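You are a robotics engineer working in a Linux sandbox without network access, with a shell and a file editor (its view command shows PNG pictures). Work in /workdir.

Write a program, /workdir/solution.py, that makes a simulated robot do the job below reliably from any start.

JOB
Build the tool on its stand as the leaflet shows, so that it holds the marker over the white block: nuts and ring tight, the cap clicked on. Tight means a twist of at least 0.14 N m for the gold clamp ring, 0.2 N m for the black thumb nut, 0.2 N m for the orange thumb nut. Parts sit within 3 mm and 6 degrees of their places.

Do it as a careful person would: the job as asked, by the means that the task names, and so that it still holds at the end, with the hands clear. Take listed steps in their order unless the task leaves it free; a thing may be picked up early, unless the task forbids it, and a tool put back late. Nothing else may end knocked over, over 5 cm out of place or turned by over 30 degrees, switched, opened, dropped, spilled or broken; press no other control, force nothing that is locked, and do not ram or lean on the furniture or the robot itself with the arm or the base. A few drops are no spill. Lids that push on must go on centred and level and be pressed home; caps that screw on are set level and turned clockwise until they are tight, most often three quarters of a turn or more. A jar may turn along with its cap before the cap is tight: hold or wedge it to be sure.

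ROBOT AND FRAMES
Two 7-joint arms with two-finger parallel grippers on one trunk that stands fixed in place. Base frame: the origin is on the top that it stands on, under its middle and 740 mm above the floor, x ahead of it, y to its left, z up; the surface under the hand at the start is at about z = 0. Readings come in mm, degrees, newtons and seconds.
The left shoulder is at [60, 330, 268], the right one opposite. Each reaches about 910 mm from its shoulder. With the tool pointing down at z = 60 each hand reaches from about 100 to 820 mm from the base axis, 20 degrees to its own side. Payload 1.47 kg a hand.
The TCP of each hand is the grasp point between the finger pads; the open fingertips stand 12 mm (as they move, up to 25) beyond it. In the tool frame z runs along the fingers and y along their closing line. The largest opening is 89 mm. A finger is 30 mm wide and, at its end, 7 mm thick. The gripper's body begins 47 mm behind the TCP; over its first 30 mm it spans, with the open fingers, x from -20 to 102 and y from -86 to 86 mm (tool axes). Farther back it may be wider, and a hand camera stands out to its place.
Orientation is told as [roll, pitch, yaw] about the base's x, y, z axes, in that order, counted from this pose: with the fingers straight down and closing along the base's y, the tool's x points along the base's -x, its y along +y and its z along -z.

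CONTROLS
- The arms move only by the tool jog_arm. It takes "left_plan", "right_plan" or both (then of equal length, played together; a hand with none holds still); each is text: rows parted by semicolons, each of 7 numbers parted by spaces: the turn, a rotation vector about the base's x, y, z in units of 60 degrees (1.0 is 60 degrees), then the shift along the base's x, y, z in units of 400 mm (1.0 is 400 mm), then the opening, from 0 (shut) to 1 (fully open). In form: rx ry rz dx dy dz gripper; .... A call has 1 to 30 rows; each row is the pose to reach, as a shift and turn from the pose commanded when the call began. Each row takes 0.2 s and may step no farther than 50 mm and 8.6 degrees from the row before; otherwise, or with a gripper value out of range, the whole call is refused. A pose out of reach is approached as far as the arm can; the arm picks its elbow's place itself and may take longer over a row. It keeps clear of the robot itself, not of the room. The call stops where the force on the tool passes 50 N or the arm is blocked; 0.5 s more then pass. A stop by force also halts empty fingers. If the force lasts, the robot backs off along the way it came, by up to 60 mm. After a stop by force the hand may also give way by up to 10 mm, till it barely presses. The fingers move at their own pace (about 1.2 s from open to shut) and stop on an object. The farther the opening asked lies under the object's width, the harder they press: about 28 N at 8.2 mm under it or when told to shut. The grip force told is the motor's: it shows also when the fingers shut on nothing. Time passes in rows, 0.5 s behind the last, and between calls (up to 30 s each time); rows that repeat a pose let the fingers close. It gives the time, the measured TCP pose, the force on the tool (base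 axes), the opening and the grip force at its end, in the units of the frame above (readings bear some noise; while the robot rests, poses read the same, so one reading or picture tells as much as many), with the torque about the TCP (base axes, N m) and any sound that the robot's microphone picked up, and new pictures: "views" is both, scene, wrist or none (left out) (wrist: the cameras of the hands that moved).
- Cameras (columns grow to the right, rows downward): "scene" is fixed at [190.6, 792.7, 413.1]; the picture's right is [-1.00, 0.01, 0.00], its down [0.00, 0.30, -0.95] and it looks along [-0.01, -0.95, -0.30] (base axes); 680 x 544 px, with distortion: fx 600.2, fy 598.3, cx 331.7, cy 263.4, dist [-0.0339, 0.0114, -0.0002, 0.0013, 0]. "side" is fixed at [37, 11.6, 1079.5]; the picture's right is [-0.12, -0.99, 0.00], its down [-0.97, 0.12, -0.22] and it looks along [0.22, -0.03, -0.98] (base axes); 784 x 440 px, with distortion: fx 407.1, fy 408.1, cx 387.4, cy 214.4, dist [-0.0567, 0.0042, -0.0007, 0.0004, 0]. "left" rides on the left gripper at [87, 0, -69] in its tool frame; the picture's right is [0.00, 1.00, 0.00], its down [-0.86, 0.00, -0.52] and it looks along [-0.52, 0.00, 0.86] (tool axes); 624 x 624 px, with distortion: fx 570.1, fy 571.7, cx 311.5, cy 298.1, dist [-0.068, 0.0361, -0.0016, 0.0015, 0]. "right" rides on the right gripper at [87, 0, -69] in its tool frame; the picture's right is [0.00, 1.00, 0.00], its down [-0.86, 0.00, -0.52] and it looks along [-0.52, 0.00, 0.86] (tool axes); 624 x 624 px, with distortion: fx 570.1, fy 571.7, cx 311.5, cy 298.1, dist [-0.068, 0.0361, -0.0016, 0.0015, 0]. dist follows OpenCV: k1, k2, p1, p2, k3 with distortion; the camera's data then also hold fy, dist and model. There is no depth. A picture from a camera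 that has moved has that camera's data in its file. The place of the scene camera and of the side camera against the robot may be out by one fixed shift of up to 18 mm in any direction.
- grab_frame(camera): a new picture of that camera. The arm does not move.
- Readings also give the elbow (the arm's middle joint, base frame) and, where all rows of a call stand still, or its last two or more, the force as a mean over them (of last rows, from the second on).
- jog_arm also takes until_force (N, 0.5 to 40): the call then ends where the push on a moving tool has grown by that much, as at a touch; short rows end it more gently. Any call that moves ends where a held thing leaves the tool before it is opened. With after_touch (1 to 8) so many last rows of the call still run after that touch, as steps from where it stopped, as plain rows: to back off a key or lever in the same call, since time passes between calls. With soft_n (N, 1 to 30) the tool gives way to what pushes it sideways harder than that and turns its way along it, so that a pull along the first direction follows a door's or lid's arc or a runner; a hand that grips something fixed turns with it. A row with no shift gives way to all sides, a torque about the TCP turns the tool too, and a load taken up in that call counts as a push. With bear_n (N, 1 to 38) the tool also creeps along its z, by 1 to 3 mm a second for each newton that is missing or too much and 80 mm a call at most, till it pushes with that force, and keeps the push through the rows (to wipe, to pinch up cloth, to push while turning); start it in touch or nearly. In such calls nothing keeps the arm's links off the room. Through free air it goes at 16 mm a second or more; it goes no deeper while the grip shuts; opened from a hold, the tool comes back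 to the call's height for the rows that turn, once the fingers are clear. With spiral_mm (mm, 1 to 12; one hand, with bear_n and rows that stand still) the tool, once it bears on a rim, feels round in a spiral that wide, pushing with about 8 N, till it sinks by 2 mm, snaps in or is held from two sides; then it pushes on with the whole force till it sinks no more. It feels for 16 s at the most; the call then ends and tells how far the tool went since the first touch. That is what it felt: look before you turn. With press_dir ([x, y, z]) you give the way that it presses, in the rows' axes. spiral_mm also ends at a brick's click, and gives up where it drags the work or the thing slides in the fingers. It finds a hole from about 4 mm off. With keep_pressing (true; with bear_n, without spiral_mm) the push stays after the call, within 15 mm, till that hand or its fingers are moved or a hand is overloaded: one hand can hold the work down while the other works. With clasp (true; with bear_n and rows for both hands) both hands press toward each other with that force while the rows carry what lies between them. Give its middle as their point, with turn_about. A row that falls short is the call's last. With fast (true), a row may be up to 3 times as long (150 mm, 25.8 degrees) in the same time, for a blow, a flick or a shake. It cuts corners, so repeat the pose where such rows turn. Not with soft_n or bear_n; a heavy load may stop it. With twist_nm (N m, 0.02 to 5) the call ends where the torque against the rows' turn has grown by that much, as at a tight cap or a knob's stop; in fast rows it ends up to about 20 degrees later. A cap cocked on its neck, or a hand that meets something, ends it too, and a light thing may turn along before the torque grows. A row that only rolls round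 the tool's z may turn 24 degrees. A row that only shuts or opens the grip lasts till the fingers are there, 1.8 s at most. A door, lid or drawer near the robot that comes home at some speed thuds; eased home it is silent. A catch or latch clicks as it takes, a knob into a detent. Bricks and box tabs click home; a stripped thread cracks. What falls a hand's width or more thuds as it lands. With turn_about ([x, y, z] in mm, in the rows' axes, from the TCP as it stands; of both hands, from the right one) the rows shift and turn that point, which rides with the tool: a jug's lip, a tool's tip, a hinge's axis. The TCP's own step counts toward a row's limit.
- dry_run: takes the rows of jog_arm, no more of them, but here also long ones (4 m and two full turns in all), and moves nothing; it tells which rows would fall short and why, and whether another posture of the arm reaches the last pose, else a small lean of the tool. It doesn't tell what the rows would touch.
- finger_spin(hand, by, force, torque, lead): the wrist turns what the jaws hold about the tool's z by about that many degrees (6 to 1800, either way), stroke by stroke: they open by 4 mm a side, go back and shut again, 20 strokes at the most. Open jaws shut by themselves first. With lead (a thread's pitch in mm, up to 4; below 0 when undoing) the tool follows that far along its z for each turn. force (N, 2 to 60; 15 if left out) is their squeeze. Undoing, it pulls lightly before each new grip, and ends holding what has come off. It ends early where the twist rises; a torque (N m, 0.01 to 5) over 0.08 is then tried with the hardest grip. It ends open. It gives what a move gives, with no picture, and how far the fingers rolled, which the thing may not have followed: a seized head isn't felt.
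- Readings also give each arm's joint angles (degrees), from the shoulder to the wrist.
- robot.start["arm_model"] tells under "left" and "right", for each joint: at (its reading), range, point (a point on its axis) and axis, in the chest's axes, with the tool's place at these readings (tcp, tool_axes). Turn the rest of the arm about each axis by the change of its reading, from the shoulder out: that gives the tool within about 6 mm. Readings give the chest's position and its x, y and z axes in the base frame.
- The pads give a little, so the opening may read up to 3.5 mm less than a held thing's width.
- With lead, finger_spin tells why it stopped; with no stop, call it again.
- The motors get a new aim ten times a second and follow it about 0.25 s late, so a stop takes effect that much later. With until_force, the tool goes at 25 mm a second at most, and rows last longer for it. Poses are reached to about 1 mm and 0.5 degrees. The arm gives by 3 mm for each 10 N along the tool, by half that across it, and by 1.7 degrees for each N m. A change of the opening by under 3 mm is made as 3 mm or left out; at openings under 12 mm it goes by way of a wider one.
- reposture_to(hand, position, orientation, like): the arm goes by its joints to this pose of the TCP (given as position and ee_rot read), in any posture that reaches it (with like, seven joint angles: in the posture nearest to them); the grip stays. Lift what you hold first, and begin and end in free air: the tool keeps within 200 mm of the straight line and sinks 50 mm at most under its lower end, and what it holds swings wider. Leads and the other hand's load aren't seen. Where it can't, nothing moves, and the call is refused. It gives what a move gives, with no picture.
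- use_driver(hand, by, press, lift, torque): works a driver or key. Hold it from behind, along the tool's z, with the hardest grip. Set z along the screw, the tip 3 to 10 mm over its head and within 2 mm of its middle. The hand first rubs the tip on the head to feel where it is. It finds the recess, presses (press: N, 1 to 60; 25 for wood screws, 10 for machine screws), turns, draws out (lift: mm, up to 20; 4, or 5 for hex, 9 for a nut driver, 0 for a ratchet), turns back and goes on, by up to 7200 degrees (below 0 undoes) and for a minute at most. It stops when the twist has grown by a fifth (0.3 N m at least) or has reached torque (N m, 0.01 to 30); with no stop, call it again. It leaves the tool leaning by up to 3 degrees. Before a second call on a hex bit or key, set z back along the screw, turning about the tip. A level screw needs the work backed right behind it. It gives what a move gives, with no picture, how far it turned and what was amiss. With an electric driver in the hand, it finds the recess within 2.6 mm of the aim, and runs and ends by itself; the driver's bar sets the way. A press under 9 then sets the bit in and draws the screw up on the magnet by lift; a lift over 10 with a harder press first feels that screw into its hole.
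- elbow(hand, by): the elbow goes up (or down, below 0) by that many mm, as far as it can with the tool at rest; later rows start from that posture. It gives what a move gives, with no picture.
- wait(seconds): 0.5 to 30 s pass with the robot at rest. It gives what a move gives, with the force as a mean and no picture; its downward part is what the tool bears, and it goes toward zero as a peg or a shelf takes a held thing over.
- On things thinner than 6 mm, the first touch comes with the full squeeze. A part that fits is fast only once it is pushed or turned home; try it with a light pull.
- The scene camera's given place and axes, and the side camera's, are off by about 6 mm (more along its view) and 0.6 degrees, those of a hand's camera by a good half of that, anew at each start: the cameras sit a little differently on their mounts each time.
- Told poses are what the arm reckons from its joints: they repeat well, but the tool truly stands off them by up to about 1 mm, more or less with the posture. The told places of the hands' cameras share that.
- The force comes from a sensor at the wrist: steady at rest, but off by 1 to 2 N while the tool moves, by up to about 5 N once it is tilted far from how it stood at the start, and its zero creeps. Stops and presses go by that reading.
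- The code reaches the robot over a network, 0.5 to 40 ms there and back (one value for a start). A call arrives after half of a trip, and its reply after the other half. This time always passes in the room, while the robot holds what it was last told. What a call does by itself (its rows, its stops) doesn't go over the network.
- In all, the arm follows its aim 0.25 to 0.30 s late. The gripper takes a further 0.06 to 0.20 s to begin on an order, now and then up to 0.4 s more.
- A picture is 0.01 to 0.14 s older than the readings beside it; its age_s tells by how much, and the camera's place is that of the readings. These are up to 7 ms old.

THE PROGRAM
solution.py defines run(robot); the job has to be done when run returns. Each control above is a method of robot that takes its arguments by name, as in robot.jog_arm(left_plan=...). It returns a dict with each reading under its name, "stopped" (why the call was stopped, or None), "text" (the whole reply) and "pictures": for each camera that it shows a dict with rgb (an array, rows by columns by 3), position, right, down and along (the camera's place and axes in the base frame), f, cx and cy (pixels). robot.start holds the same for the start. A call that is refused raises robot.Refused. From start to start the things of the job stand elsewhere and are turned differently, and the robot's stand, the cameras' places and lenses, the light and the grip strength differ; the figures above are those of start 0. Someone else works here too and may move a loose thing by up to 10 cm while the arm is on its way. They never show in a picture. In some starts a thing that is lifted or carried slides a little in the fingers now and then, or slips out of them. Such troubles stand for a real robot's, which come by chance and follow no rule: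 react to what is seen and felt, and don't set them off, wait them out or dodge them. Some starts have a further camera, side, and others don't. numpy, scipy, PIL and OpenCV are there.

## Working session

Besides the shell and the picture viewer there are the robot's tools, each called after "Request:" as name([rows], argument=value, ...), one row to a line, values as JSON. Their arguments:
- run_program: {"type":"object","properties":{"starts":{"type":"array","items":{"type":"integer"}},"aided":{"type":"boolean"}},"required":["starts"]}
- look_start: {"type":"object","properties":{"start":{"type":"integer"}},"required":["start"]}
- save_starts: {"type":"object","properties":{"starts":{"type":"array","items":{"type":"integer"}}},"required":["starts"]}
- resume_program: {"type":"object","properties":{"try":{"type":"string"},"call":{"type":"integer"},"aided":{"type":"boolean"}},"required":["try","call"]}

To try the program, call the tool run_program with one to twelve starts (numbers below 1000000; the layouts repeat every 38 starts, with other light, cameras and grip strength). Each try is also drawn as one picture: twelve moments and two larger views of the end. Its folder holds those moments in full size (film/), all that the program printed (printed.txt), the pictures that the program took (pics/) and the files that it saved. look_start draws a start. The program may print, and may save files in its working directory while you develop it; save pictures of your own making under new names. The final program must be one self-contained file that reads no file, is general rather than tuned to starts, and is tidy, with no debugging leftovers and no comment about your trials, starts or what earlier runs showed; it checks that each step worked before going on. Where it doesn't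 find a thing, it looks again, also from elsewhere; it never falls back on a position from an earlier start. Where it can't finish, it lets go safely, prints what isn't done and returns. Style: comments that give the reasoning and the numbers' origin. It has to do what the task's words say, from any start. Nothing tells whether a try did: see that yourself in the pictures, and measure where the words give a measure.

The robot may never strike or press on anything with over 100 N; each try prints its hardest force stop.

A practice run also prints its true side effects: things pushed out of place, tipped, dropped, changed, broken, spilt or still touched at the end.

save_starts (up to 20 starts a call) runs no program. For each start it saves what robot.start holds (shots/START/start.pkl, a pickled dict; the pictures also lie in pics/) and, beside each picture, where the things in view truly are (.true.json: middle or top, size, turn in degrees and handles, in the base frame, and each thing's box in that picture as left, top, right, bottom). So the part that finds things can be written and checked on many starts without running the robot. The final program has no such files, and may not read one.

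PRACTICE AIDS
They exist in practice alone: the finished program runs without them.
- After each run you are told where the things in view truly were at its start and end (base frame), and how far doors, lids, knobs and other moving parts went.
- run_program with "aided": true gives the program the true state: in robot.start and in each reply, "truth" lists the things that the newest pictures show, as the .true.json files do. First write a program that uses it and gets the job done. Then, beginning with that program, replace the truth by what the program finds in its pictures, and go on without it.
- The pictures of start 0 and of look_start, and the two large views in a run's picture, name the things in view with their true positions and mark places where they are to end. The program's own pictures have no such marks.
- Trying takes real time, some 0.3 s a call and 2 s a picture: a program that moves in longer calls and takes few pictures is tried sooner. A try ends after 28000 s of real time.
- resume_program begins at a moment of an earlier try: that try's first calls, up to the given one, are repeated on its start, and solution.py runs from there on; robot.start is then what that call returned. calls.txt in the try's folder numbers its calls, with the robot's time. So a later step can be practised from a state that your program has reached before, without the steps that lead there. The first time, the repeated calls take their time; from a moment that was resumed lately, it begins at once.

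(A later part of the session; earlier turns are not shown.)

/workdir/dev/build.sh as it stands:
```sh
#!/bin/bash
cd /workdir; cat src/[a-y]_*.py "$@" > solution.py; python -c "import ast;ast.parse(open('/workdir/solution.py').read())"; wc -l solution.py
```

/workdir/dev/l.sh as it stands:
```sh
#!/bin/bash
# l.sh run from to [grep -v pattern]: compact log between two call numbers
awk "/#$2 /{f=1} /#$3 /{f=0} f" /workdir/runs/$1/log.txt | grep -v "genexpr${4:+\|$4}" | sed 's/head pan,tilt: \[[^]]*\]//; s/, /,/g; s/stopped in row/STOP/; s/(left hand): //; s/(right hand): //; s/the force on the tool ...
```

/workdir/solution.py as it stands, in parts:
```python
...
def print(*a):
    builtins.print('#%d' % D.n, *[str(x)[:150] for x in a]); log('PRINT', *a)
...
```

```bash
cd /workdir && W=190 dev/l.sh 052_start81 57 150 | cut -c1-190 | head -130
```

```text
  #57 look right
    leads [(0.29,[306.0,-327.0,5.0],3),(0.28,[306.0,-282.0,5.0],3),(0.25,[276.0,-307.0,16.0],3),(0.18,[336.0,-302.0,5.0],3),(0.14,[326.0,-397.0,100.0],2),(0.09,[336.0,-362.0,100.0],3)]
    best_pose mount [ 305.74 -327.41    5.  ] 0.70 [303.0 -306.0 -1.1 y113.5 t0.4]
    polish settle mount 0.66 [302.9 -306.0 0.0 y113.5 t0.0] -> [302.7 -306.3 0.0 y113.1 t0.0]
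  FOUND mount [302.7 -306.3 0.0 y113.1 t0.0] middle [ 302.75 -306.32   16.6 ] 
  PLAN mount cost 2.4 (1.7s) right pick 1.4 pitch 0 graze False open 72 thing [302.7 -306.3 0.0 y113.1 t0.0] spot None
  #58 t176/239 jog r 2  [340.2,-455.8,214.8] [0.2,-0.2,119.8] F [0.1,-0.1,0.0] w 72.0 0.1
  #59 t180/242 rep r 1  [302.6,-306.7,139.7] [0.0,0.0,-51.9] F [0.1,0.1,0.2] w 72.0 0.0
  #60 look right
    fit relocate mount sup 0.88 d [-0.28  0.48 -0.  ] [ 0.   -0.    0.68]
  #61 t181/244 jog r 4  [301.5,-305.8,57.2] [0.0,0.0,-51.5] F [-0.1,0.0,0.1] w 72.0 0.0
  #62 look right
    fit relocate mount sup 0.73 d [-0.21 -0.11 -0.  ] [ 0.   -0.   -0.35]
  #63 t182/245 jog r 2  [301.6,-305.9,57.4] [0.0,-0.1,-51.5] F [0.0,0.0,-0.1] w 72.0 0.1
  #64 t184/247 jog r 9 {'until_force': 8} [302.2,-306.3,24.2] [0.0,0.0,-51.5] F [-0.1,0.0,0.1] w 72.0 0.0
  #65 t186/248 jog r 2  [302.1,-306.2,24.4] [0.0,0.0,-51.5] F [-0.2,0.0,0.4] w 55.6 27.6
  #66 look right
    fit take mount sup 0.47 d [ 0.13 -0.22 -0.  ] [ 0.   -0.   -0.01]
    fit take mount sup 0.52 d [0.23 0.02 0.23] [-0.12  1.04 -0.05]
  #67 t188/251 jog r 6  [301.6,-306.5,139.2] [-0.1,0.0,-51.5] F [0.1,0.0,-1.1] w 55.6 27.7
 > install mount
  #68 t190/252 rep r 1  [290.7,-149.6,139.1] [0.1,0.0,-74.9] F [0.0,-0.2,-1.1] w 55.6 27.4
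  #69 t191/253 jog r 3  [290.4,-149.7,82.8] [0.2,0.0,-74.9] F [-0.2,0.0,-1.1] w 55.6 27.3
  #70 look right
    fit measure_hold mount sup 0.66 d [-0.45 -0.01  0.22] [-0.05 -0.16  0.12]
    fit measure_work stand sup 0.87 d [-0.32 -0.43  0.  ] [-0.  -0.  -0.2]
 > lower mount
  #71 t193/256 jog r 2  [290.7,-149.5,53.3] [0.2,0.0,-74.9] F [0.1,0.1,-1.1] w 55.6 27.2
  #72 t195/258 jog r 12 {'until_force': 6} [290.4,-148.9,42.7] [0.1,0.0,-74.9] F [-0.6,-0.1,0.4] w 55.6 27.6 STOP 7 force
  #73 look right
    fit measure_hold mount sup 0.65 d [-0.09 -0.    0.06] [ 0.   -0.03 -0.12]
  #74 t196/261 jog r 2  [291.7,-149.5,46.1] [-0.1,0.3,-75.2] F [0.0,0.1,-1.1] w 55.6 27.6
  #75 t198/263 jog r 10 {'until_force': 6} [291.8,-149.3,43.5] [-0.1,0.3,-75.2] F [-0.3,0.0,0.2] w 55.6 27.3 STOP 4 force
  #76 look right
    fit measure_hold mount sup 0.69 d [-0.09  0.    0.06] [ 0.02 -0.08 -0.13]
  #77 t199/265 jog r 2  [290.7,-148.6,46.2] [-0.2,0.3,-74.7] F [-0.2,0.0,-1.0] w 55.6 27.3
  #78 t200/266 jog r 11 {'until_force': 6} [291.3,-148.1,43.5] [-0.2,0.3,-74.7] F [-0.1,0.1,0.3] w 55.6 27.6 STOP 4 force
  #79 look right
    fit measure_hold mount sup 0.70 d [-0.08  0.01  0.04] [ 0.01 -0.29 -0.07]
  #80 t201/268 jog r 2  [288.5,-149.3,46.2] [-0.2,0.3,-75.2] F [0.0,-0.1,-0.9] w 55.6 27.5
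  #81 t203/269 jog r 11 {'until_force': 6} [289.2,-148.9,43.0] [-0.2,0.2,-75.3] F [0.2,-0.6,0.0] w 55.6 27.8 STOP 6 force
  #82 look right
    fit measure_hold mount sup 0.68 d [-0.07  0.    0.03] [-0.   -0.24 -0.  ]
  #83 t204/272 jog r 2  [288.0,-149.2,45.4] [0.3,0.3,-74.7] F [-0.1,-0.2,-1.3] w 55.6 27.1
  #84 t206/273 jog r 11 {'until_force': 6} [288.9,-149.1,42.7] [0.3,0.2,-74.8] F [0.7,-0.5,0.0] w 55.6 27.1 STOP 6 force
  #85 look right
    fit measure_hold mount sup 0.69 d [-0.07  0.    0.04] [ 0.02 -0.29 -0.04]
  #86 t207/275 jog r 2  [287.9,-150.3,45.9] [-0.2,0.2,-74.8] F [-0.1,0.2,-1.3] w 55.6 27.1
  #87 t208/277 jog r 10 {'until_force': 6} [288.2,-150.4,43.3] [-0.2,0.2,-74.8] F [-0.3,0.0,0.5] w 55.6 27.5 STOP 5 force
  #88 look right
    fit measure_hold mount sup 0.67 d [-0.07  0.    0.04] [-0.02 -0.16 -0.07]
  #89 t209/279 jog r 2  [290.3,-151.1,46.4] [-0.2,0.2,-75.3] F [0.0,0.2,-1.3] w 55.6 27.6
  #90 t211/282 jog r 11 {'until_force': 6} [290.8,-150.5,42.5] [-0.2,0.2,-75.2] F [-0.7,0.4,0.1] w 55.6 27.8 STOP 6 force
  #91 look right
    fit measure_hold mount sup 0.67 d [-0.09 -0.01  0.05] [-0.    0.03  0.02]
  #92 t212/284 jog r 2  [292.8,-150.1,45.8] [-0.2,0.2,-75.3] F [-0.3,0.1,-1.2] w 55.6 27.9
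  #93 t214/285 jog r 10 {'until_force': 6} [293.1,-150.0,43.3] [-0.2,0.2,-75.3] F [-0.3,-0.1,0.3] w 55.6 27.5 STOP 5 force
  #94 look right
    fit measure_hold mount sup 0.68 d [-0.09 -0.    0.05] [-0.01  0.03 -0.02]
  #95 t215/288 jog r 2  [292.1,-148.4,46.1] [0.3,0.2,-74.8] F [-0.1,0.0,-1.2] w 55.6 27.3
  #96 t216/290 jog r 11 {'until_force': 6} [292.6,-147.8,43.6] [0.3,0.2,-74.8] F [-0.1,-0.1,0.0] w 55.6 27.3 STOP 4 force
  #97 look right
    fit measure_hold mount sup 0.69 d [-0.06 -0.01  0.04] [ 0.   -0.08 -0.02]
  #98 t217/291 jog r 2  [291.4,-147.0,46.2] [-0.2,0.2,-74.8] F [-0.2,0.2,-1.2] w 55.6 27.9
  #99 t219/293 jog r 11 {'until_force': 6} [291.6,-147.0,43.6] [-0.2,0.2,-74.8] F [-0.3,0.0,0.3] w 55.6 27.4 STOP 5 force
  #100 look right
    fit measure_hold mount sup 0.66 d [-0.05 -0.    0.02] [-0.03 -0.12 -0.01]
  #101 t220/296 jog r 2  [290.2,-146.3,46.2] [-0.2,0.2,-75.3] F [-0.2,0.0,-1.0] w 55.6 27.1
  #102 t222/297 jog r 11 {'until_force': 6} [290.0,-146.2,43.3] [-0.2,0.2,-75.3] F [-0.2,0.0,0.1] w 55.6 27.8 STOP 4 force
  #103 look right
    fit measure_hold mount sup 0.68 d [-0.01  0.02  0.03] [ 0.01 -0.48  0.02]
  #104 t223/299 jog r 2  [288.4,-146.9,46.1] [0.3,0.2,-74.8] F [0.0,0.0,-1.0] w 55.6 27.6
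  #105 t224/301 jog r 11 {'until_force': 6} [289.0,-146.6,43.3] [0.3,0.2,-74.8] F [-0.2,0.0,0.0] w 55.6 27.4 STOP 5 force
  #106 look right
    fit measure_hold mount sup 0.66 d [-0.    0.02  0.  ] [ 0.02 -0.47 -0.02]
  #107 t225/303 jog r 2  [286.8,-148.3,46.3] [-0.2,0.2,-74.8] F [0.0,0.1,-1.2] w 55.6 27.8
  #108 t226/304 jog r 11 {'until_force': 6} [286.9,-148.1,43.4] [-0.1,0.2,-74.8] F [-0.1,0.3,-0.1] w 55.6 28.0 STOP 4 force
  #109 look right
    fit measure_hold mount sup 0.67 d [-0.02  0.01  0.02] [ 0.01 -0.48  0.02]
  #110 t228/306 jog r 2  [287.1,-149.5,46.1] [-0.1,0.2,-75.3] F [-0.1,0.0,-1.1] w 55.6 27.8
  #111 t229/308 jog r 11 {'until_force': 6} [287.1,-149.2,43.3] [-0.2,0.2,-75.3] F [-0.6,-0.2,0.7] w 55.6 28.0 STOP 5 force
  #112 look right
    fit measure_hold mount sup 0.68 d [-0.02  0.02  0.02] [ 0.01 -0.46 -0.  ]
  #113 t230/310 jog r 2  [286.7,-151.4,46.3] [-0.1,0.2,-74.8] F [-0.4,0.1,-1.2] w 55.6 27.3
  #114 t232/311 jog r 11 {'until_force': 6} [287.2,-151.2,43.6] [-0.2,0.2,-74.8] F [-0.3,0.0,0.6] w 55.6 27.7 STOP 6 force
  #115 look right
    fit measure_hold mount sup 0.66 d [-0.02  0.01  0.01] [ 0.01 -0.37 -0.06]
  #116 t233/314 jog r 2  [288.4,-152.1,46.3] [-0.1,0.2,-75.2] F [-0.3,0.1,-1.3] w 55.6 27.1
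  #117 t235/315 jog r 11 {'until_force': 6} [288.6,-152.2,43.3] [-0.1,0.2,-75.2] F [0.1,0.2,0.0] w 55.6 27.5 STOP 5 force
  #118 look right
    fit measure_hold mount sup 0.68 d [-0.07 -0.    0.05] [-0.01 -0.03 -0.01]
  #119 t236/317 jog r 2  [289.5,-152.2,46.1] [-0.1,0.2,-74.7] F [-0.2,0.2,-1.1] w 55.6 27.6
  #120 t238/319 jog r 11 {'until_force': 6} [289.7,-152.1,43.3] [-0.1,0.2,-74.7] F [-0.3,-0.1,0.4] w 55.6 27.4 STOP 5 force
  #121 look right
    fit measure_hold mount sup 0.68 d [-0.09 -0.    0.05] [-0.01  0.07  0.01]
  #122 t239/321 jog r 2  [291.7,-152.7,46.4] [-0.1,0.2,-75.2] F [-0.1,0.1,-1.1] w 55.6 27.5
  #123 t240/322 jog r 11 {'until_force': 6} [291.7,-152.1,43.4] [-0.1,0.2,-75.2] F [-0.3,-0.1,0.5] w 55.6 27.3 STOP 6 force
  #124 look right
    fit measure_hold mount sup 0.70 d [-0.06 -0.    0.04] [ 0.    0.03 -0.01]
  #125 t241/324 jog r 2  [292.0,-151.0,46.3] [-0.1,0.2,-75.2] F [-0.3,0.1,-1.2] w 55.6 27.8
  #126 t243/325 jog r 11 {'until_force': 6} [292.7,-150.7,43.3] [-0.1,0.2,-75.2] F [-0.8,0.0,0.2] w 55.6 27.1 STOP 4 force
  #127 look right
    fit measure_hold mount sup 0.69 d [-0.06 -0.    0.04] [-0.01  0.04 -0.04]
PRINT the mount does not go in
 > recover
  #128 t244/327 jog r 3  [292.2,-151.2,82.3] [-0.1,0.2,-75.2] F [-0.1,0.2,-1.1] w 55.6 26.9
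 > set_down
  #129 t245/328 jog r 3  [291.6,-152.0,138.8] [-0.1,0.2,-75.2] F [-0.1,0.2,-1.1] w 55.6 27.1
  #130 t247/330 rep r 1  [302.6,-305.3,140.0] [-0.3,0.1,-51.6] F [-0.2,0.3,-1.1] w 55.6 27.4
  #131 look right
    fit measure_hold mount sup 0.71 d [-0.1  -0.    0.06] [ 0.02 -0.03 -0.02]
  #132 t248/332 jog r 3  [301.9,-304.6,70.9] [-0.3,0.1,-51.6] F [-0.3,0.1,-1.2] w 55.6 27.1
  #133 t251/334 jog r 10 {'until_force': 6} [302.3,-304.9,30.8] [-0.3,0.1,-51.6] F [-0.1,0.1,-1.2] w 55.6 27.3
  #134 t253/336 jog r 11 {'until_force': 3} [302.5,-305.2,24.4] [-0.2,0.1,-51.6] F [-0.5,0.1,0.4] w 55.6 27.6 STOP 9 force
  #135 t255/338 jog r 2  [302.5,-305.2,24.4] [-0.2,0.1,-51.6] F [0.0,0.1,0.0] w 72.0 0.1
  #136 t256/339 jog r 6  [302.3,-305.1,139.7] [-0.2,0.1,-51.6] F [-0.2,0.0,-0.2] w 72.0 0.0
  PLAN mount cost 2.3 (1.7s) right pick 1.4 pitch 0 graze False open 72 thing [302.9 -305.9 -0.0 y113.5 t0.0] spot None
  #137 t260/343 rep r 1  [304.0,-305.6,139.5] [0.2,0.1,-81.6] F [-0.3,0.2,0.0] w 72.0 0.0
  #138 look right
    fit relocate mount sup 0.88 d [ 0.04  1.17 -0.  ] [-0.    0.   -0.49]
  #139 t261/345 jog r 4  [303.1,-303.9,57.8] [0.1,0.1,-82.0] F [-0.1,0.1,0.1] w 72.0 0.1
  #140 look right
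    fit relocate mount sup 0.76 d [-0.37 -0.24 -0.  ] [-0.   -0.    0.22]
  #141 t262/346 jog r 2  [302.8,-304.4,57.4] [0.1,0.1,-82.0] F [0.0,0.2,0.1] w 72.0 0.0
  #142 t264/348 jog r 9 {'until_force': 8} [302.8,-304.5,24.1] [0.1,0.2,-82.0] F [-0.2,0.1,0.1] w 72.0 0.0
  #143 t266/351 jog r 2  [302.9,-304.4,24.3] [0.1,0.1,-82.0] F [-0.2,0.0,0.3] w 55.6 27.4
  #144 look right
    fit take mount sup 0.53 d [ 0.09 -0.26  0.  ] [0.   0.   0.17]
    fit take mount sup 0.59 d [ 0.22 -0.06  0.2 ] [0.15 0.95 0.08]
  #145 t268/354 jog r 6  [302.1,-304.6,139.3] [0.0,0.2,-82.0] F [-0.1,0.0,-1.0] w 55.6 27.3
```

```bash
cd /workdir && bash dev/build.sh && wc -l solution.py && (python -m pyflakes solution.py 2>&1 | head) ; grep -n -i "trial\|earlier run\|start [0-9]\|debug\|TODO\|pickle\|open(\|truth\|practice\|in tests\|observed" solution.py | head; awk 'length>140' solution.py | wc -l; python - <<'EOF'
import ast,re
src=open('/workdir/solution.py').read()
t=ast.parse(src)
names=[n.name for n in ast.walk(t) if isinstance(n,(ast.FunctionDef,ast.ClassDef))]
for n in t.body:
    if isinstance(n,ast.Assign):
        for tg in n.targets:
            names+= [x.id for x in ast.walk(tg) if isinstance(x,ast.Name)]
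for n in sorted(set(names)):
    if len(re.findall(r'\b'+n+r'\b',src))<2 and not n.startswith('__'): print('unused',n)
EOF
sed -n '/^def install/,/^def reach/p' solution.py
```

```text
2753 solution.py
2753 solution.py
python3.13: No module named pyflakes
1026:    """Climb to the pose that the views bear out best, by trials of shrinking size along and about
1028:    trials = np.random.default_rng(0)
1032:            twists = trials.normal(size=(120, 6)) * (trials.random((120, 6)) < 0.6) * size * blur * free
0
def install(hand, step):
    """Put the load on its place and let go."""
    opening = hand.pick.width + RELEASE
    _, _, yaw, view = go_over([hand], step, [hand.hold], opening)
    measure_hold(hand, view)
    measure_work(hand.cell, view, step.base.thing)
    (start_thread if step.torque else lower)(hand, step, step.seat(yaw), step.entry + 7)
    step.note(hand.load)
    let_go(hand, opening, 20)


def reach(cell, step, holds, opening, part=None):
```

Request:
run_program(starts=[96,97,98,99,100,101,102,103,104,105])

```text
start 96: the program ran to its end; ended at 1395 s after 755 calls; force stops 0; side effects: none; picture: runs/053_start96/film.png
truly, at the start (base frame, mm): block mount middle [411.0, -140.0, 17.0], turned -30.0 degrees; white sample block middle [399.0, -550.0, 21.0], turned -145.0 degrees; profile post middle [214.0, 131.0, 38.0], turned 176.0 degrees; profile post middle [407.0, -51.0, 38.0], turned 6.0 degrees; tool body middle [292.0, 277.0, 54.0], turned 86.0 degrees; guide rod middle [408.0, -244.0, 52.0], turned -94.0 degrees; coil spring middle [404.0, -318.0, 37.0], turned -94.0 degrees; guide rod middle [405.0, -284.0, 52.0], turned -94.0 degrees; coil spring middle [401.0, -352.0, 37.0], turned -94.0 degrees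; marker carriage middle [561.0, -336.0, 18.0], turned -75.0 degrees; green spring plate middle [64.0, -101.0, 6.0], turned 55.0 degrees; tracing marker middle [396.0, -427.0, 84.0], turned -94.0 degrees; black thumb nut middle [356.0, 332.0, 8.0], turned 21.0 degrees; black thumb nut middle [437.0, 106.0, 8.0], turned -157.0 degrees; orange thumb nut middle [127.0, 168.0, 8.0], turned -153.0 degrees; gold clamp ring middle [236.0, -407.0, 8.0], turned -172.0 degrees
truly, at the end (base frame, mm): block mount middle [290.0, -150.0, 29.0], turned -90.0 degrees; white sample block middle [290.0, -150.0, 57.0], turned -90.0 degrees; profile post middle [291.0, -4.0, 49.0], turned 1.0 degrees; profile post middle [290.0, 51.0, 49.0], turned 90.0 degrees; tool body middle [290.0, -34.0, 141.0], turned -90.0 degrees; guide rod middle [304.0, -113.0, 138.0], turned -45.0 degrees; coil spring middle [276.0, -112.0, 158.0], turned 29.0 degrees; guide rod middle [276.0, -112.0, 138.0], turned -105.0 degrees; coil spring middle [304.0, -112.0, 158.0], turned 120.0 degrees; marker carriage middle [290.0, -138.0, 129.0], turned -90.0 degrees; green spring plate middle [290.0, -103.0, 182.0], turned -90.0 degrees; tracing marker middle [290.0, -161.0, 143.0], turned -37.0 degrees; black thumb nut middle [290.0, 50.0, 108.0], turned 31.0 degrees; black thumb nut middle [290.0, -5.0, 108.0], turned 141.0 degrees; orange thumb nut middle [290.0, -92.0, 195.0], turned -44.0 degrees; gold clamp ring middle [290.0, -161.0, 149.0], turned 24.0 degrees
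the post slipped out of the fingers
The tool is built.

start 97: the program ran to its end; ended at 1408 s after 746 calls; force stops 0; side effects: none; picture: runs/053_start97/film.png
truly, at the start (base frame, mm): block mount middle [356.0, -291.0, 17.0], turned 45.0 degrees; white sample block middle [226.0, -342.0, 21.0], turned -88.0 degrees; profile post middle [366.0, 408.0, 38.0], turned 32.0 degrees; profile post middle [345.0, 315.0, 38.0], turned -54.0 degrees; tool body middle [389.0, 94.0, 54.0], turned 117.0 degrees; guide rod middle [454.0, -260.0, 52.0], turned -94.0 degrees; coil spring middle [451.0, -334.0, 37.0], turned -94.0 degrees; guide rod middle [451.0, -300.0, 52.0], turned -94.0 degrees; coil spring middle [449.0, -369.0, 37.0], turned -94.0 degrees; marker carriage middle [162.0, -448.0, 18.0], turned 167.0 degrees; green spring plate middle [310.0, -567.0, 6.0], turned 163.0 degrees; tracing marker middle [444.0, -444.0, 84.0], turned -94.0 degrees; black thumb nut middle [292.0, 355.0, 8.0], turned -157.0 degrees; black thumb nut middle [233.0, 164.0, 8.0], turned -105.0 degrees; orange thumb nut middle [113.0, 247.0, 8.0], turned 111.0 degrees; gold clamp ring middle [364.0, -368.0, 8.0], turned -102.0 degrees
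truly, at the end (base frame, mm): block mount middle [290.0, -150.0, 29.0], turned 90.0 degrees; white sample block middle [290.0, -151.0, 57.0], turned -90.0 degrees; profile post middle [290.0, -5.0, 49.0], turned -90.0 degrees; profile post middle [290.0, 50.0, 49.0], turned 0.0 degrees; tool body middle [290.0, -35.0, 141.0], turned -90.0 degrees; guide rod middle [305.0, -113.0, 138.0], turned 165.0 degrees; coil spring middle [277.0, -113.0, 158.0], turned 91.0 degrees; guide rod middle [277.0, -113.0, 138.0], turned -105.0 degrees; coil spring middle [305.0, -113.0, 158.0], turned 121.0 degrees; marker carriage middle [291.0, -138.0, 129.0], turned -90.0 degrees; green spring plate middle [291.0, -103.0, 182.0], turned -90.0 degrees; tracing marker middle [291.0, -162.0, 143.0], turned -120.0 degrees; black thumb nut middle [290.0, -5.0, 108.0], turned 73.0 degrees; black thumb nut middle [290.0, 50.0, 108.0], turned -155.0 degrees; orange thumb nut middle [291.0, -93.0, 195.0], turned 6.0 degrees; gold clamp ring middle [291.0, -162.0, 149.0], turned 171.0 degrees
The tool is built.

start 98: the program ran to its end; ended at 1449 s after 837 calls; force stops 0; side effects: none; picture: runs/053_start98/film.png
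truly, at the start (base frame, mm): block mount middle [126.0, -94.0, 17.0], turned 54.0 degrees; white sample block middle [136.0, -215.0, 21.0], turned 106.0 degrees; profile post middle [400.0, 247.0, 38.0], turned -135.0 degrees; profile post middle [171.0, 282.0, 38.0], turned 40.0 degrees; tool body middle [270.0, 376.0, 54.0], turned -87.0 degrees; guide rod middle [402.0, -98.0, 52.0], turned -107.0 degrees; coil spring middle [382.0, -169.0, 37.0], turned -107.0 degrees; guide rod middle [391.0, -136.0, 52.0], turned -107.0 degrees; coil spring middle [372.0, -202.0, 37.0], turned -107.0 degrees; marker carriage middle [154.0, 54.0, 18.0], turned -145.0 degrees; green spring plate middle [495.0, -183.0, 6.0], turned -140.0 degrees; tracing marker middle [350.0, -274.0, 84.0], turned -107.0 degrees; black thumb nut middle [396.0, 409.0, 8.0], turned 178.0 degrees; black thumb nut middle [332.0, 247.0, 8.0], turned 26.0 degrees; orange thumb nut middle [405.0, 82.0, 8.0], turned -127.0 degrees; gold clamp ring middle [385.0, -396.0, 8.0], turned 34.0 degrees
truly, at the end (base frame, mm): block mount middle [290.0, -50.0, 29.0], turned -90.0 degrees; white sample block middle [290.0, -50.0, 57.0], turned -90.0 degrees; profile post middle [290.0, 150.0, 49.0], turned -180.0 degrees; profile post middle [290.0, 96.0, 49.0], turned 1.0 degrees; tool body middle [290.0, 66.0, 141.0], turned -90.0 degrees; guide rod middle [304.0, -13.0, 138.0], turned -45.0 degrees; coil spring middle [276.0, -13.0, 158.0], turned 30.0 degrees; guide rod middle [276.0, -13.0, 138.0], turned -106.0 degrees; coil spring middle [304.0, -12.0, 158.0], turned 120.0 degrees; marker carriage middle [290.0, -38.0, 129.0], turned -91.0 degrees; green spring plate middle [291.0, -3.0, 182.0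], turned -90.0 degrees; tracing marker middle [290.0, -62.0, 143.0], turned -136.0 degrees; black thumb nut middle [290.0, 95.0, 108.0], turned 66.0 degrees; black thumb nut middle [290.0, 150.0, 108.0], turned -43.0 degrees; orange thumb nut middle [290.0, 8.0, 195.0], turned -21.0 degrees; gold clamp ring middle [290.0, -61.0, 149.0], turned 151.0 degrees
The tool is built.

start 99: the program ran to its end; ended at 1581 s after 804 calls; force stops 0; side effects: none; picture: runs/053_start99/film.png
truly, at the start (base frame, mm): block mount middle [303.0, -215.0, 17.0], turned -138.0 degrees; white sample block middle [141.0, -173.0, 21.0], turned -84.0 degrees; profile post middle [175.0, 169.0, 38.0], turned -137.0 degrees; profile post middle [471.0, 443.0, 38.0], turned -81.0 degrees; tool body middle [390.0, 325.0, 54.0], turned -93.0 degrees; guide rod middle [412.0, -125.0, 52.0], turned -80.0 degrees; coil spring middle [426.0, -197.0, 37.0], turned -80.0 degrees; guide rod middle [419.0, -164.0, 52.0], turned -80.0 degrees; coil spring middle [433.0, -232.0, 37.0], turned -80.0 degrees; marker carriage middle [407.0, -41.0, 18.0], turned 5.0 degrees; green spring plate middle [315.0, -462.0, 6.0], turned 79.0 degrees; tracing marker middle [446.0, -305.0, 84.0], turned -80.0 degrees; black thumb nut middle [412.0, 88.0, 8.0], turned -123.0 degrees; black thumb nut middle [216.0, 355.0, 8.0], turned 55.0 degrees; orange thumb nut middle [137.0, 283.0, 8.0], turned 7.0 degrees; gold clamp ring middle [224.0, -315.0, 8.0], turned -177.0 degrees
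truly, at the end (base frame, mm): block mount middle [290.0, -50.0, 29.0], turned 90.0 degrees; white sample block middle [290.0, -49.0, 57.0], turned -89.0 degrees; profile post middle [290.0, 94.0, 49.0], turned 90.0 degrees; profile post middle [290.0, 149.0, 49.0], turned -180.0 degrees; tool body middle [291.0, 65.0, 141.0], turned -90.0 degrees; guide rod middle [305.0, -14.0, 138.0], turned -105.0 degrees; coil spring middle [277.0, -13.0, 158.0], turned 89.0 degrees; guide rod middle [277.0, -13.0, 138.0], turned -136.0 degrees; coil spring middle [305.0, -14.0, 158.0], turned 119.0 degrees; marker carriage middle [290.0, -39.0, 129.0], turned -91.0 degrees; green spring plate middle [291.0, -4.0, 182.0], turned -90.0 degrees; tracing marker middle [290.0, -62.0, 143.0], turned 165.0 degrees; black thumb nut middle [290.0, 150.0, 108.0], turned 43.0 degrees; black thumb nut middle [290.0, 95.0, 108.0], turned 85.0 degrees; orange thumb nut middle [291.0, 7.0, 195.0], turned -77.0 degrees; red pen cap middle [290.0, -64.0, 206.0], turned -91.0 degrees
the black nut slipped out of the fingers
the left arm fell short
the right arm fell short
The tool is built.

start 100: the program ran to its end; ended at 1449 s after 770 calls; force stops 0; side effects: none; picture: runs/053_start100/film.png
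truly, at the start (base frame, mm): block mount middle [403.0, 13.0, 17.0], turned 172.0 degrees; white sample block middle [571.0, -150.0, 21.0], turned 74.0 degrees; profile post middle [122.0, 67.0, 38.0], turned 159.0 degrees; profile post middle [273.0, 476.0, 38.0], turned -21.0 degrees; tool body middle [193.0, 300.0, 54.0], turned -118.0 degrees; guide rod middle [427.0, -179.0, 52.0], turned -104.0 degrees; coil spring middle [411.0, -251.0, 37.0], turned -104.0 degrees; guide rod middle [417.0, -218.0, 52.0], turned -104.0 degrees; coil spring middle [403.0, -285.0, 37.0], turned -104.0 degrees; marker carriage middle [297.0, -430.0, 18.0], turned -80.0 degrees; green spring plate middle [292.0, -199.0, 6.0], turned 145.0 degrees; tracing marker middle [385.0, -358.0, 84.0], turned -104.0 degrees; black thumb nut middle [322.0, 236.0, 8.0], turned -109.0 degrees; black thumb nut middle [441.0, 446.0, 8.0], turned -28.0 degrees; orange thumb nut middle [150.0, 9.0, 8.0], turned -111.0 degrees; gold clamp ring middle [232.0, -336.0, 8.0], turned 9.0 degrees
truly, at the end (base frame, mm): block mount middle [290.0, -50.0, 29.0], turned 90.0 degrees; white sample block middle [290.0, -49.0, 57.0], turned -90.0 degrees; profile post middle [290.0, 150.0, 49.0], turned -180.0 degrees; profile post middle [290.0, 95.0, 49.0], turned 0.0 degrees; tool body middle [291.0, 66.0, 141.0], turned -90.0 degrees; guide rod middle [304.0, -13.0, 138.0], turned -135.0 degrees; coil spring middle [276.0, -12.0, 158.0], turned 88.0 degrees; guide rod middle [276.0, -13.0, 138.0], turned -76.0 degrees; coil spring middle [304.0, -13.0, 158.0], turned 113.0 degrees; marker carriage middle [290.0, -38.0, 129.0], turned -90.0 degrees; green spring plate middle [291.0, -3.0, 182.0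], turned -90.0 degrees; tracing marker middle [290.0, -61.0, 143.0], turned -78.0 degrees; black thumb nut middle [290.0, 95.0, 108.0], turned -112.0 degrees; black thumb nut middle [290.0, 150.0, 108.0], turned -118.0 degrees; orange thumb nut middle [291.0, 8.0, 195.0], turned 27.0 degrees; gold clamp ring middle [290.0, -61.0, 149.0], turned 166.0 degrees
The tool is built.

start 101: the program ran to its end; ended at 1338 s after 713 calls; force stops 0; side effects: none; picture: runs/053_start101/film.png
truly, at the start (base frame, mm): block mount middle [197.0, -456.0, 17.0], turned -100.0 degrees; white sample block middle [152.0, -103.0, 21.0], turned 96.0 degrees; profile post middle [139.0, 123.0, 38.0], turned -77.0 degrees; profile post middle [183.0, 253.0, 38.0], turned -168.0 degrees; tool body middle [402.0, 252.0, 54.0], turned 64.0 degrees; guide rod middle [398.0, -174.0, 52.0], turned -96.0 degrees; coil spring middle [392.0, -247.0, 37.0], turned -96.0 degrees; guide rod middle [394.0, -213.0, 52.0], turned -96.0 degrees; coil spring middle [388.0, -282.0, 37.0], turned -96.0 degrees; marker carriage middle [283.0, -270.0, 18.0], turned -135.0 degrees; green spring plate middle [282.0, -391.0, 6.0], turned -123.0 degrees; tracing marker middle [380.0, -357.0, 84.0], turned -96.0 degrees; black thumb nut middle [448.0, -77.0, 8.0], turned 122.0 degrees; black thumb nut middle [265.0, 203.0, 8.0], turned 7.0 degrees; orange thumb nut middle [109.0, 22.0, 8.0], turned 77.0 degrees; gold clamp ring middle [465.0, -189.0, 8.0], turned -96.0 degrees
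truly, at the end (base frame, mm): block mount middle [290.0, -100.0, 29.0], turned -90.0 degrees; white sample block middle [291.0, -100.0, 57.0], turned -90.0 degrees; profile post middle [290.0, 100.0, 49.0], turned 90.0 degrees; profile post middle [290.0, 45.0, 49.0], turned -180.0 degrees; tool body middle [291.0, 16.0, 141.0], turned -90.0 degrees; guide rod middle [304.0, -63.0, 138.0], turned -14.0 degrees; coil spring middle [276.0, -62.0, 158.0], turned 84.0 degrees; guide rod middle [276.0, -63.0, 138.0], turned -75.0 degrees; coil spring middle [304.0, -62.0, 158.0], turned 119.0 degrees; marker carriage middle [290.0, -88.0, 129.0], turned -90.0 degrees; green spring plate middle [291.0, -52.0, 182.0], turned -90.0 degrees; tracing marker middle [290.0, -111.0, 143.0], turned -164.0 degrees; black thumb nut middle [290.0, 100.0, 108.0], turned 149.0 degrees; black thumb nut middle [290.0, 45.0, 108.0], turned -58.0 degrees; orange thumb nut middle [291.0, -42.0, 195.0], turned -76.0 degrees; gold clamp ring middle [290.0, -111.0, 149.0], turned 21.0 degrees
The tool is built.

start 102: the program ran to its end; ended at 1524 s after 810 calls; force stops 0; side effects: none; picture: runs/053_start102/film.png
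truly, at the start (base frame, mm): block mount middle [222.0, -327.0, 17.0], turned 10.0 degrees; white sample block middle [481.0, -267.0, 21.0], turned 108.0 degrees; profile post middle [286.0, 210.0, 38.0], turned -24.0 degrees; profile post middle [403.0, 251.0, 38.0], turned 171.0 degrees; tool body middle [204.0, 340.0, 54.0], turned 92.0 degrees; guide rod middle [348.0, -100.0, 52.0], turned -83.0 degrees; coil spring middle [359.0, -173.0, 37.0], turned -84.0 degrees; guide rod middle [353.0, -139.0, 52.0], turned -83.0 degrees; coil spring middle [363.0, -208.0, 37.0], turned -84.0 degrees; marker carriage middle [41.0, -144.0, 18.0], turned -99.0 degrees; green spring plate middle [120.0, -149.0, 6.0], turned 132.0 degrees; tracing marker middle [371.0, -282.0, 84.0], turned -84.0 degrees; black thumb nut middle [342.0, 92.0, 8.0], turned -12.0 degrees; black thumb nut middle [398.0, 353.0, 8.0], turned 22.0 degrees; orange thumb nut middle [326.0, 365.0, 8.0], turned -6.0 degrees; gold clamp ring middle [322.0, -349.0, 8.0], turned -40.0 degrees
truly, at the end (base frame, mm): block mount middle [240.0, -100.0, 29.0], turned 90.0 degrees; white sample block middle [240.0, -100.0, 57.0], turned -89.0 degrees; profile post middle [240.0, 45.0, 49.0], turned 91.0 degrees; profile post middle [239.0, 100.0, 49.0], turned 0.0 degrees; tool body middle [241.0, 16.0, 141.0], turned -90.0 degrees; guide rod middle [227.0, -62.0, 138.0], turned 75.0 degrees; coil spring middle [227.0, -63.0, 158.0], turned 89.0 degrees; guide rod middle [255.0, -63.0, 138.0], turned -135.0 degrees; coil spring middle [255.0, -62.0, 158.0], turned 123.0 degrees; marker carriage middle [241.0, -88.0, 129.0], turned -90.0 degrees; green spring plate middle [241.0, -53.0, 182.0],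 turned -90.0 degrees; tracing marker middle [240.0, -111.0, 143.0], turned -46.0 degrees; black thumb nut middle [240.0, 100.0, 108.0], turned 8.0 degrees; black thumb nut middle [240.0, 45.0, 108.0], turned -72.0 degrees; orange thumb nut middle [241.0, -42.0, 195.0], turned -52.0 degrees; gold clamp ring middle [240.0, -111.0, 149.0], turned -174.0 degrees
the carriage is not where it was
reposture_to was refused: it found no way there; nothing moved; trying a higher way
reposture_to was refused: it found no way there; nothing moved; trying a higher way
The tool is built.

start 103: the program ran to its end; ended at 1156 s after 613 calls; force stops 0; side effects: none; picture: runs/053_start103/film.png
truly, at the start (base frame, mm): block mount middle [181.0, -394.0, 17.0], turned -144.0 degrees; white sample block middle [129.0, -198.0, 21.0], turned 103.0 degrees; profile post middle [319.0, 172.0, 38.0], turned -64.0 degrees; profile post middle [403.0, -100.0, 38.0], turned -11.0 degrees; tool body middle [133.0, 166.0, 54.0], turned 104.0 degrees; guide rod middle [420.0, -220.0, 52.0], turned -98.0 degrees; coil spring middle [411.0, -294.0, 37.0], turned -98.0 degrees; guide rod middle [414.0, -260.0, 52.0], turned -98.0 degrees; coil spring middle [406.0, -328.0, 37.0], turned -98.0 degrees; marker carriage middle [279.0, -355.0, 18.0], turned -84.0 degrees; green spring plate middle [245.0, -584.0, 6.0], turned -82.0 degrees; tracing marker middle [395.0, -403.0, 84.0], turned -98.0 degrees; black thumb nut middle [426.0, 29.0, 8.0], turned -27.0 degrees; black thumb nut middle [420.0, -37.0, 8.0], turned -138.0 degrees; orange thumb nut middle [525.0, 204.0, 8.0], turned 144.0 degrees; gold clamp ring middle [358.0, -506.0, 8.0], turned 93.0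 degrees
truly, at the end (base frame, mm): block mount middle [290.0, -150.0, 29.0], turned 90.0 degrees; white sample block middle [290.0, -150.0, 57.0], turned -90.0 degrees; profile post middle [291.0, -5.0, 49.0], turned 0.0 degrees; profile post middle [291.0, 50.0, 49.0], turned -180.0 degrees; tool body middle [290.0, -35.0, 141.0], turned -90.0 degrees; guide rod middle [277.0, -114.0, 138.0], turned 45.0 degrees; coil spring middle [477.0, -272.0, 5.0], turned -6.0 degrees; guide rod middle [305.0, -113.0, 138.0], turned 105.0 degrees; coil spring middle [276.0, -113.0, 158.0], turned 63.0 degrees; marker carriage middle [292.0, -139.0, 129.0], turned -90.0 degrees; green spring plate middle [245.0, -584.0, 6.0], turned -82.0 degrees; tracing marker middle [395.0, -403.0, 84.0], turned -98.0 degrees; black thumb nut middle [290.0, 50.0, 108.0], turned -161.0 degrees; black thumb nut middle [290.0, -5.0, 108.0], turned -53.0 degrees; orange thumb nut middle [525.0, 204.0, 8.0], turned 144.0 degrees; gold clamp ring middle [358.0, -506.0, 8.0], turned 93.0 degrees
the body slipped out of the fingers
the spring slipped out of the fingers
no way to take the spring
no way to take the spring
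no way to take the spring
no way to take the spring
no way to take the spring
no way to take the spring
no way to take the spring
no way to take the spring
no way to take the spring
no way to take the spring
Giving up, as the spring could not be put on. Not done: spring, plate, orange nut, marker, ring, cap

start 104: the program ran to its end; ended at 1401 s after 783 calls; force stops 0; side effects: none; picture: runs/053_start104/film.png
truly, at the start (base frame, mm): block mount middle [428.0, 159.0, 17.0], turned -7.0 degrees; white sample block middle [164.0, -45.0, 21.0], turned 163.0 degrees; profile post middle [376.0, 434.0, 38.0], turned -50.0 degrees; profile post middle [294.0, 397.0, 38.0], turned -55.0 degrees; tool body middle [176.0, 594.0, 54.0], turned -169.0 degrees; guide rod middle [436.0, 5.0, 52.0], turned -92.0 degrees; coil spring middle [436.0, -69.0, 37.0], turned -92.0 degrees; guide rod middle [435.0, -35.0, 52.0], turned -92.0 degrees; coil spring middle [435.0, -104.0, 37.0], turned -92.0 degrees; marker carriage middle [305.0, -207.0, 18.0], turned 111.0 degrees; green spring plate middle [273.0, -89.0, 6.0], turned -82.0 degrees; tracing marker middle [433.0, -179.0, 84.0], turned -92.0 degrees; black thumb nut middle [457.0, 403.0, 8.0], turned 91.0 degrees; black thumb nut middle [437.0, 89.0, 8.0], turned 110.0 degrees; orange thumb nut middle [184.0, 129.0, 8.0], turned -139.0 degrees; gold clamp ring middle [246.0, -360.0, 8.0], turned 123.0 degrees
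truly, at the end (base frame, mm): block mount middle [290.0, 50.0, 29.0], turned 90.0 degrees; white sample block middle [289.0, 51.0, 57.0], turned -90.0 degrees; profile post middle [290.0, 250.0, 49.0], turned 90.0 degrees; profile post middle [290.0, 194.0, 49.0], turned 90.0 degrees; tool body middle [290.0, 165.0, 141.0], turned -90.0 degrees; guide rod middle [304.0, 87.0, 138.0], turned -44.0 degrees; coil spring middle [276.0, 88.0, 158.0], turned 74.0 degrees; guide rod middle [276.0, 87.0, 138.0], turned -105.0 degrees; marker carriage middle [290.0, 62.0, 129.0], turned -91.0 degrees; green spring plate middle [291.0, 97.0, 182.0], turned -90.0 degrees; tracing marker middle [289.0, 38.0, 143.0], turned 150.0 degrees; black thumb nut middle [290.0, 250.0, 108.0], turned 60.0 degrees; black thumb nut middle [290.0, 195.0, 108.0], turned -75.0 degrees; orange thumb nut middle [290.0, 108.0, 195.0], turned 50.0 degrees; gold clamp ring middle [289.0, 38.0, 149.0], turned -117.0 degrees; red pen cap middle [289.0, 37.0, 206.0], turned -92.0 degrees
The tool is built.

start 105: the program ran to its end; ended at 1450 s after 796 calls; force stops 0; side effects: none; picture: runs/053_start105/film.png
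truly, at the start (base frame, mm): block mount middle [206.0, -103.0, 17.0], turned -12.0 degrees; white sample block middle [381.0, -193.0, 21.0], turned 9.0 degrees; profile post middle [154.0, 131.0, 38.0], turned 127.0 degrees; profile post middle [420.0, 188.0, 38.0], turned -88.0 degrees; tool body middle [263.0, 492.0, 54.0], turned 83.0 degrees; guide rod middle [443.0, 71.0, 52.0], turned -89.0 degrees; coil spring middle [446.0, -3.0, 37.0], turned -89.0 degrees; guide rod middle [444.0, 31.0, 52.0], turned -89.0 degrees; coil spring middle [446.0, -38.0, 37.0], turned -89.0 degrees; marker carriage middle [116.0, 25.0, 18.0], turned 149.0 degrees; green spring plate middle [280.0, -224.0, 6.0], turned -23.0 degrees; tracing marker middle [447.0, -113.0, 84.0], turned -89.0 degrees; black thumb nut middle [162.0, 271.0, 8.0], turned -81.0 degrees; black thumb nut middle [411.0, 143.0, 8.0], turned 87.0 degrees; orange thumb nut middle [475.0, 186.0, 8.0], turned 129.0 degrees; gold clamp ring middle [300.0, -91.0, 8.0], turned -16.0 degrees
truly, at the end (base frame, mm): block mount middle [290.0, 50.0, 29.0], turned 90.0 degrees; white sample block middle [289.0, 51.0, 57.0], turned -90.0 degrees; profile post middle [290.0, 195.0, 49.0], turned -180.0 degrees; profile post middle [290.0, 250.0, 49.0], turned -90.0 degrees; tool body middle [291.0, 165.0, 141.0], turned -90.0 degrees; guide rod middle [277.0, 87.0, 138.0], turned 75.0 degrees; coil spring middle [276.0, 87.0, 158.0], turned 45.0 degrees; guide rod middle [304.0, 87.0, 138.0], turned -104.0 degrees; coil spring middle [304.0, 88.0, 158.0], turned 119.0 degrees; marker carriage middle [290.0, 62.0, 129.0], turned -90.0 degrees; green spring plate middle [291.0, 97.0, 182.0], turned -89.0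 degrees; tracing marker middle [290.0, 38.0, 143.0], turned 59.0 degrees; black thumb nut middle [290.0, 195.0, 108.0], turned -80.0 degrees; black thumb nut middle [290.0, 250.0, 108.0], turned 18.0 degrees; orange thumb nut middle [291.0, 108.0, 195.0], turned -92.0 degrees; gold clamp ring middle [290.0, 38.0, 149.0], turned -22.0 degrees
the carriage is not where it was
The tool is built.
```

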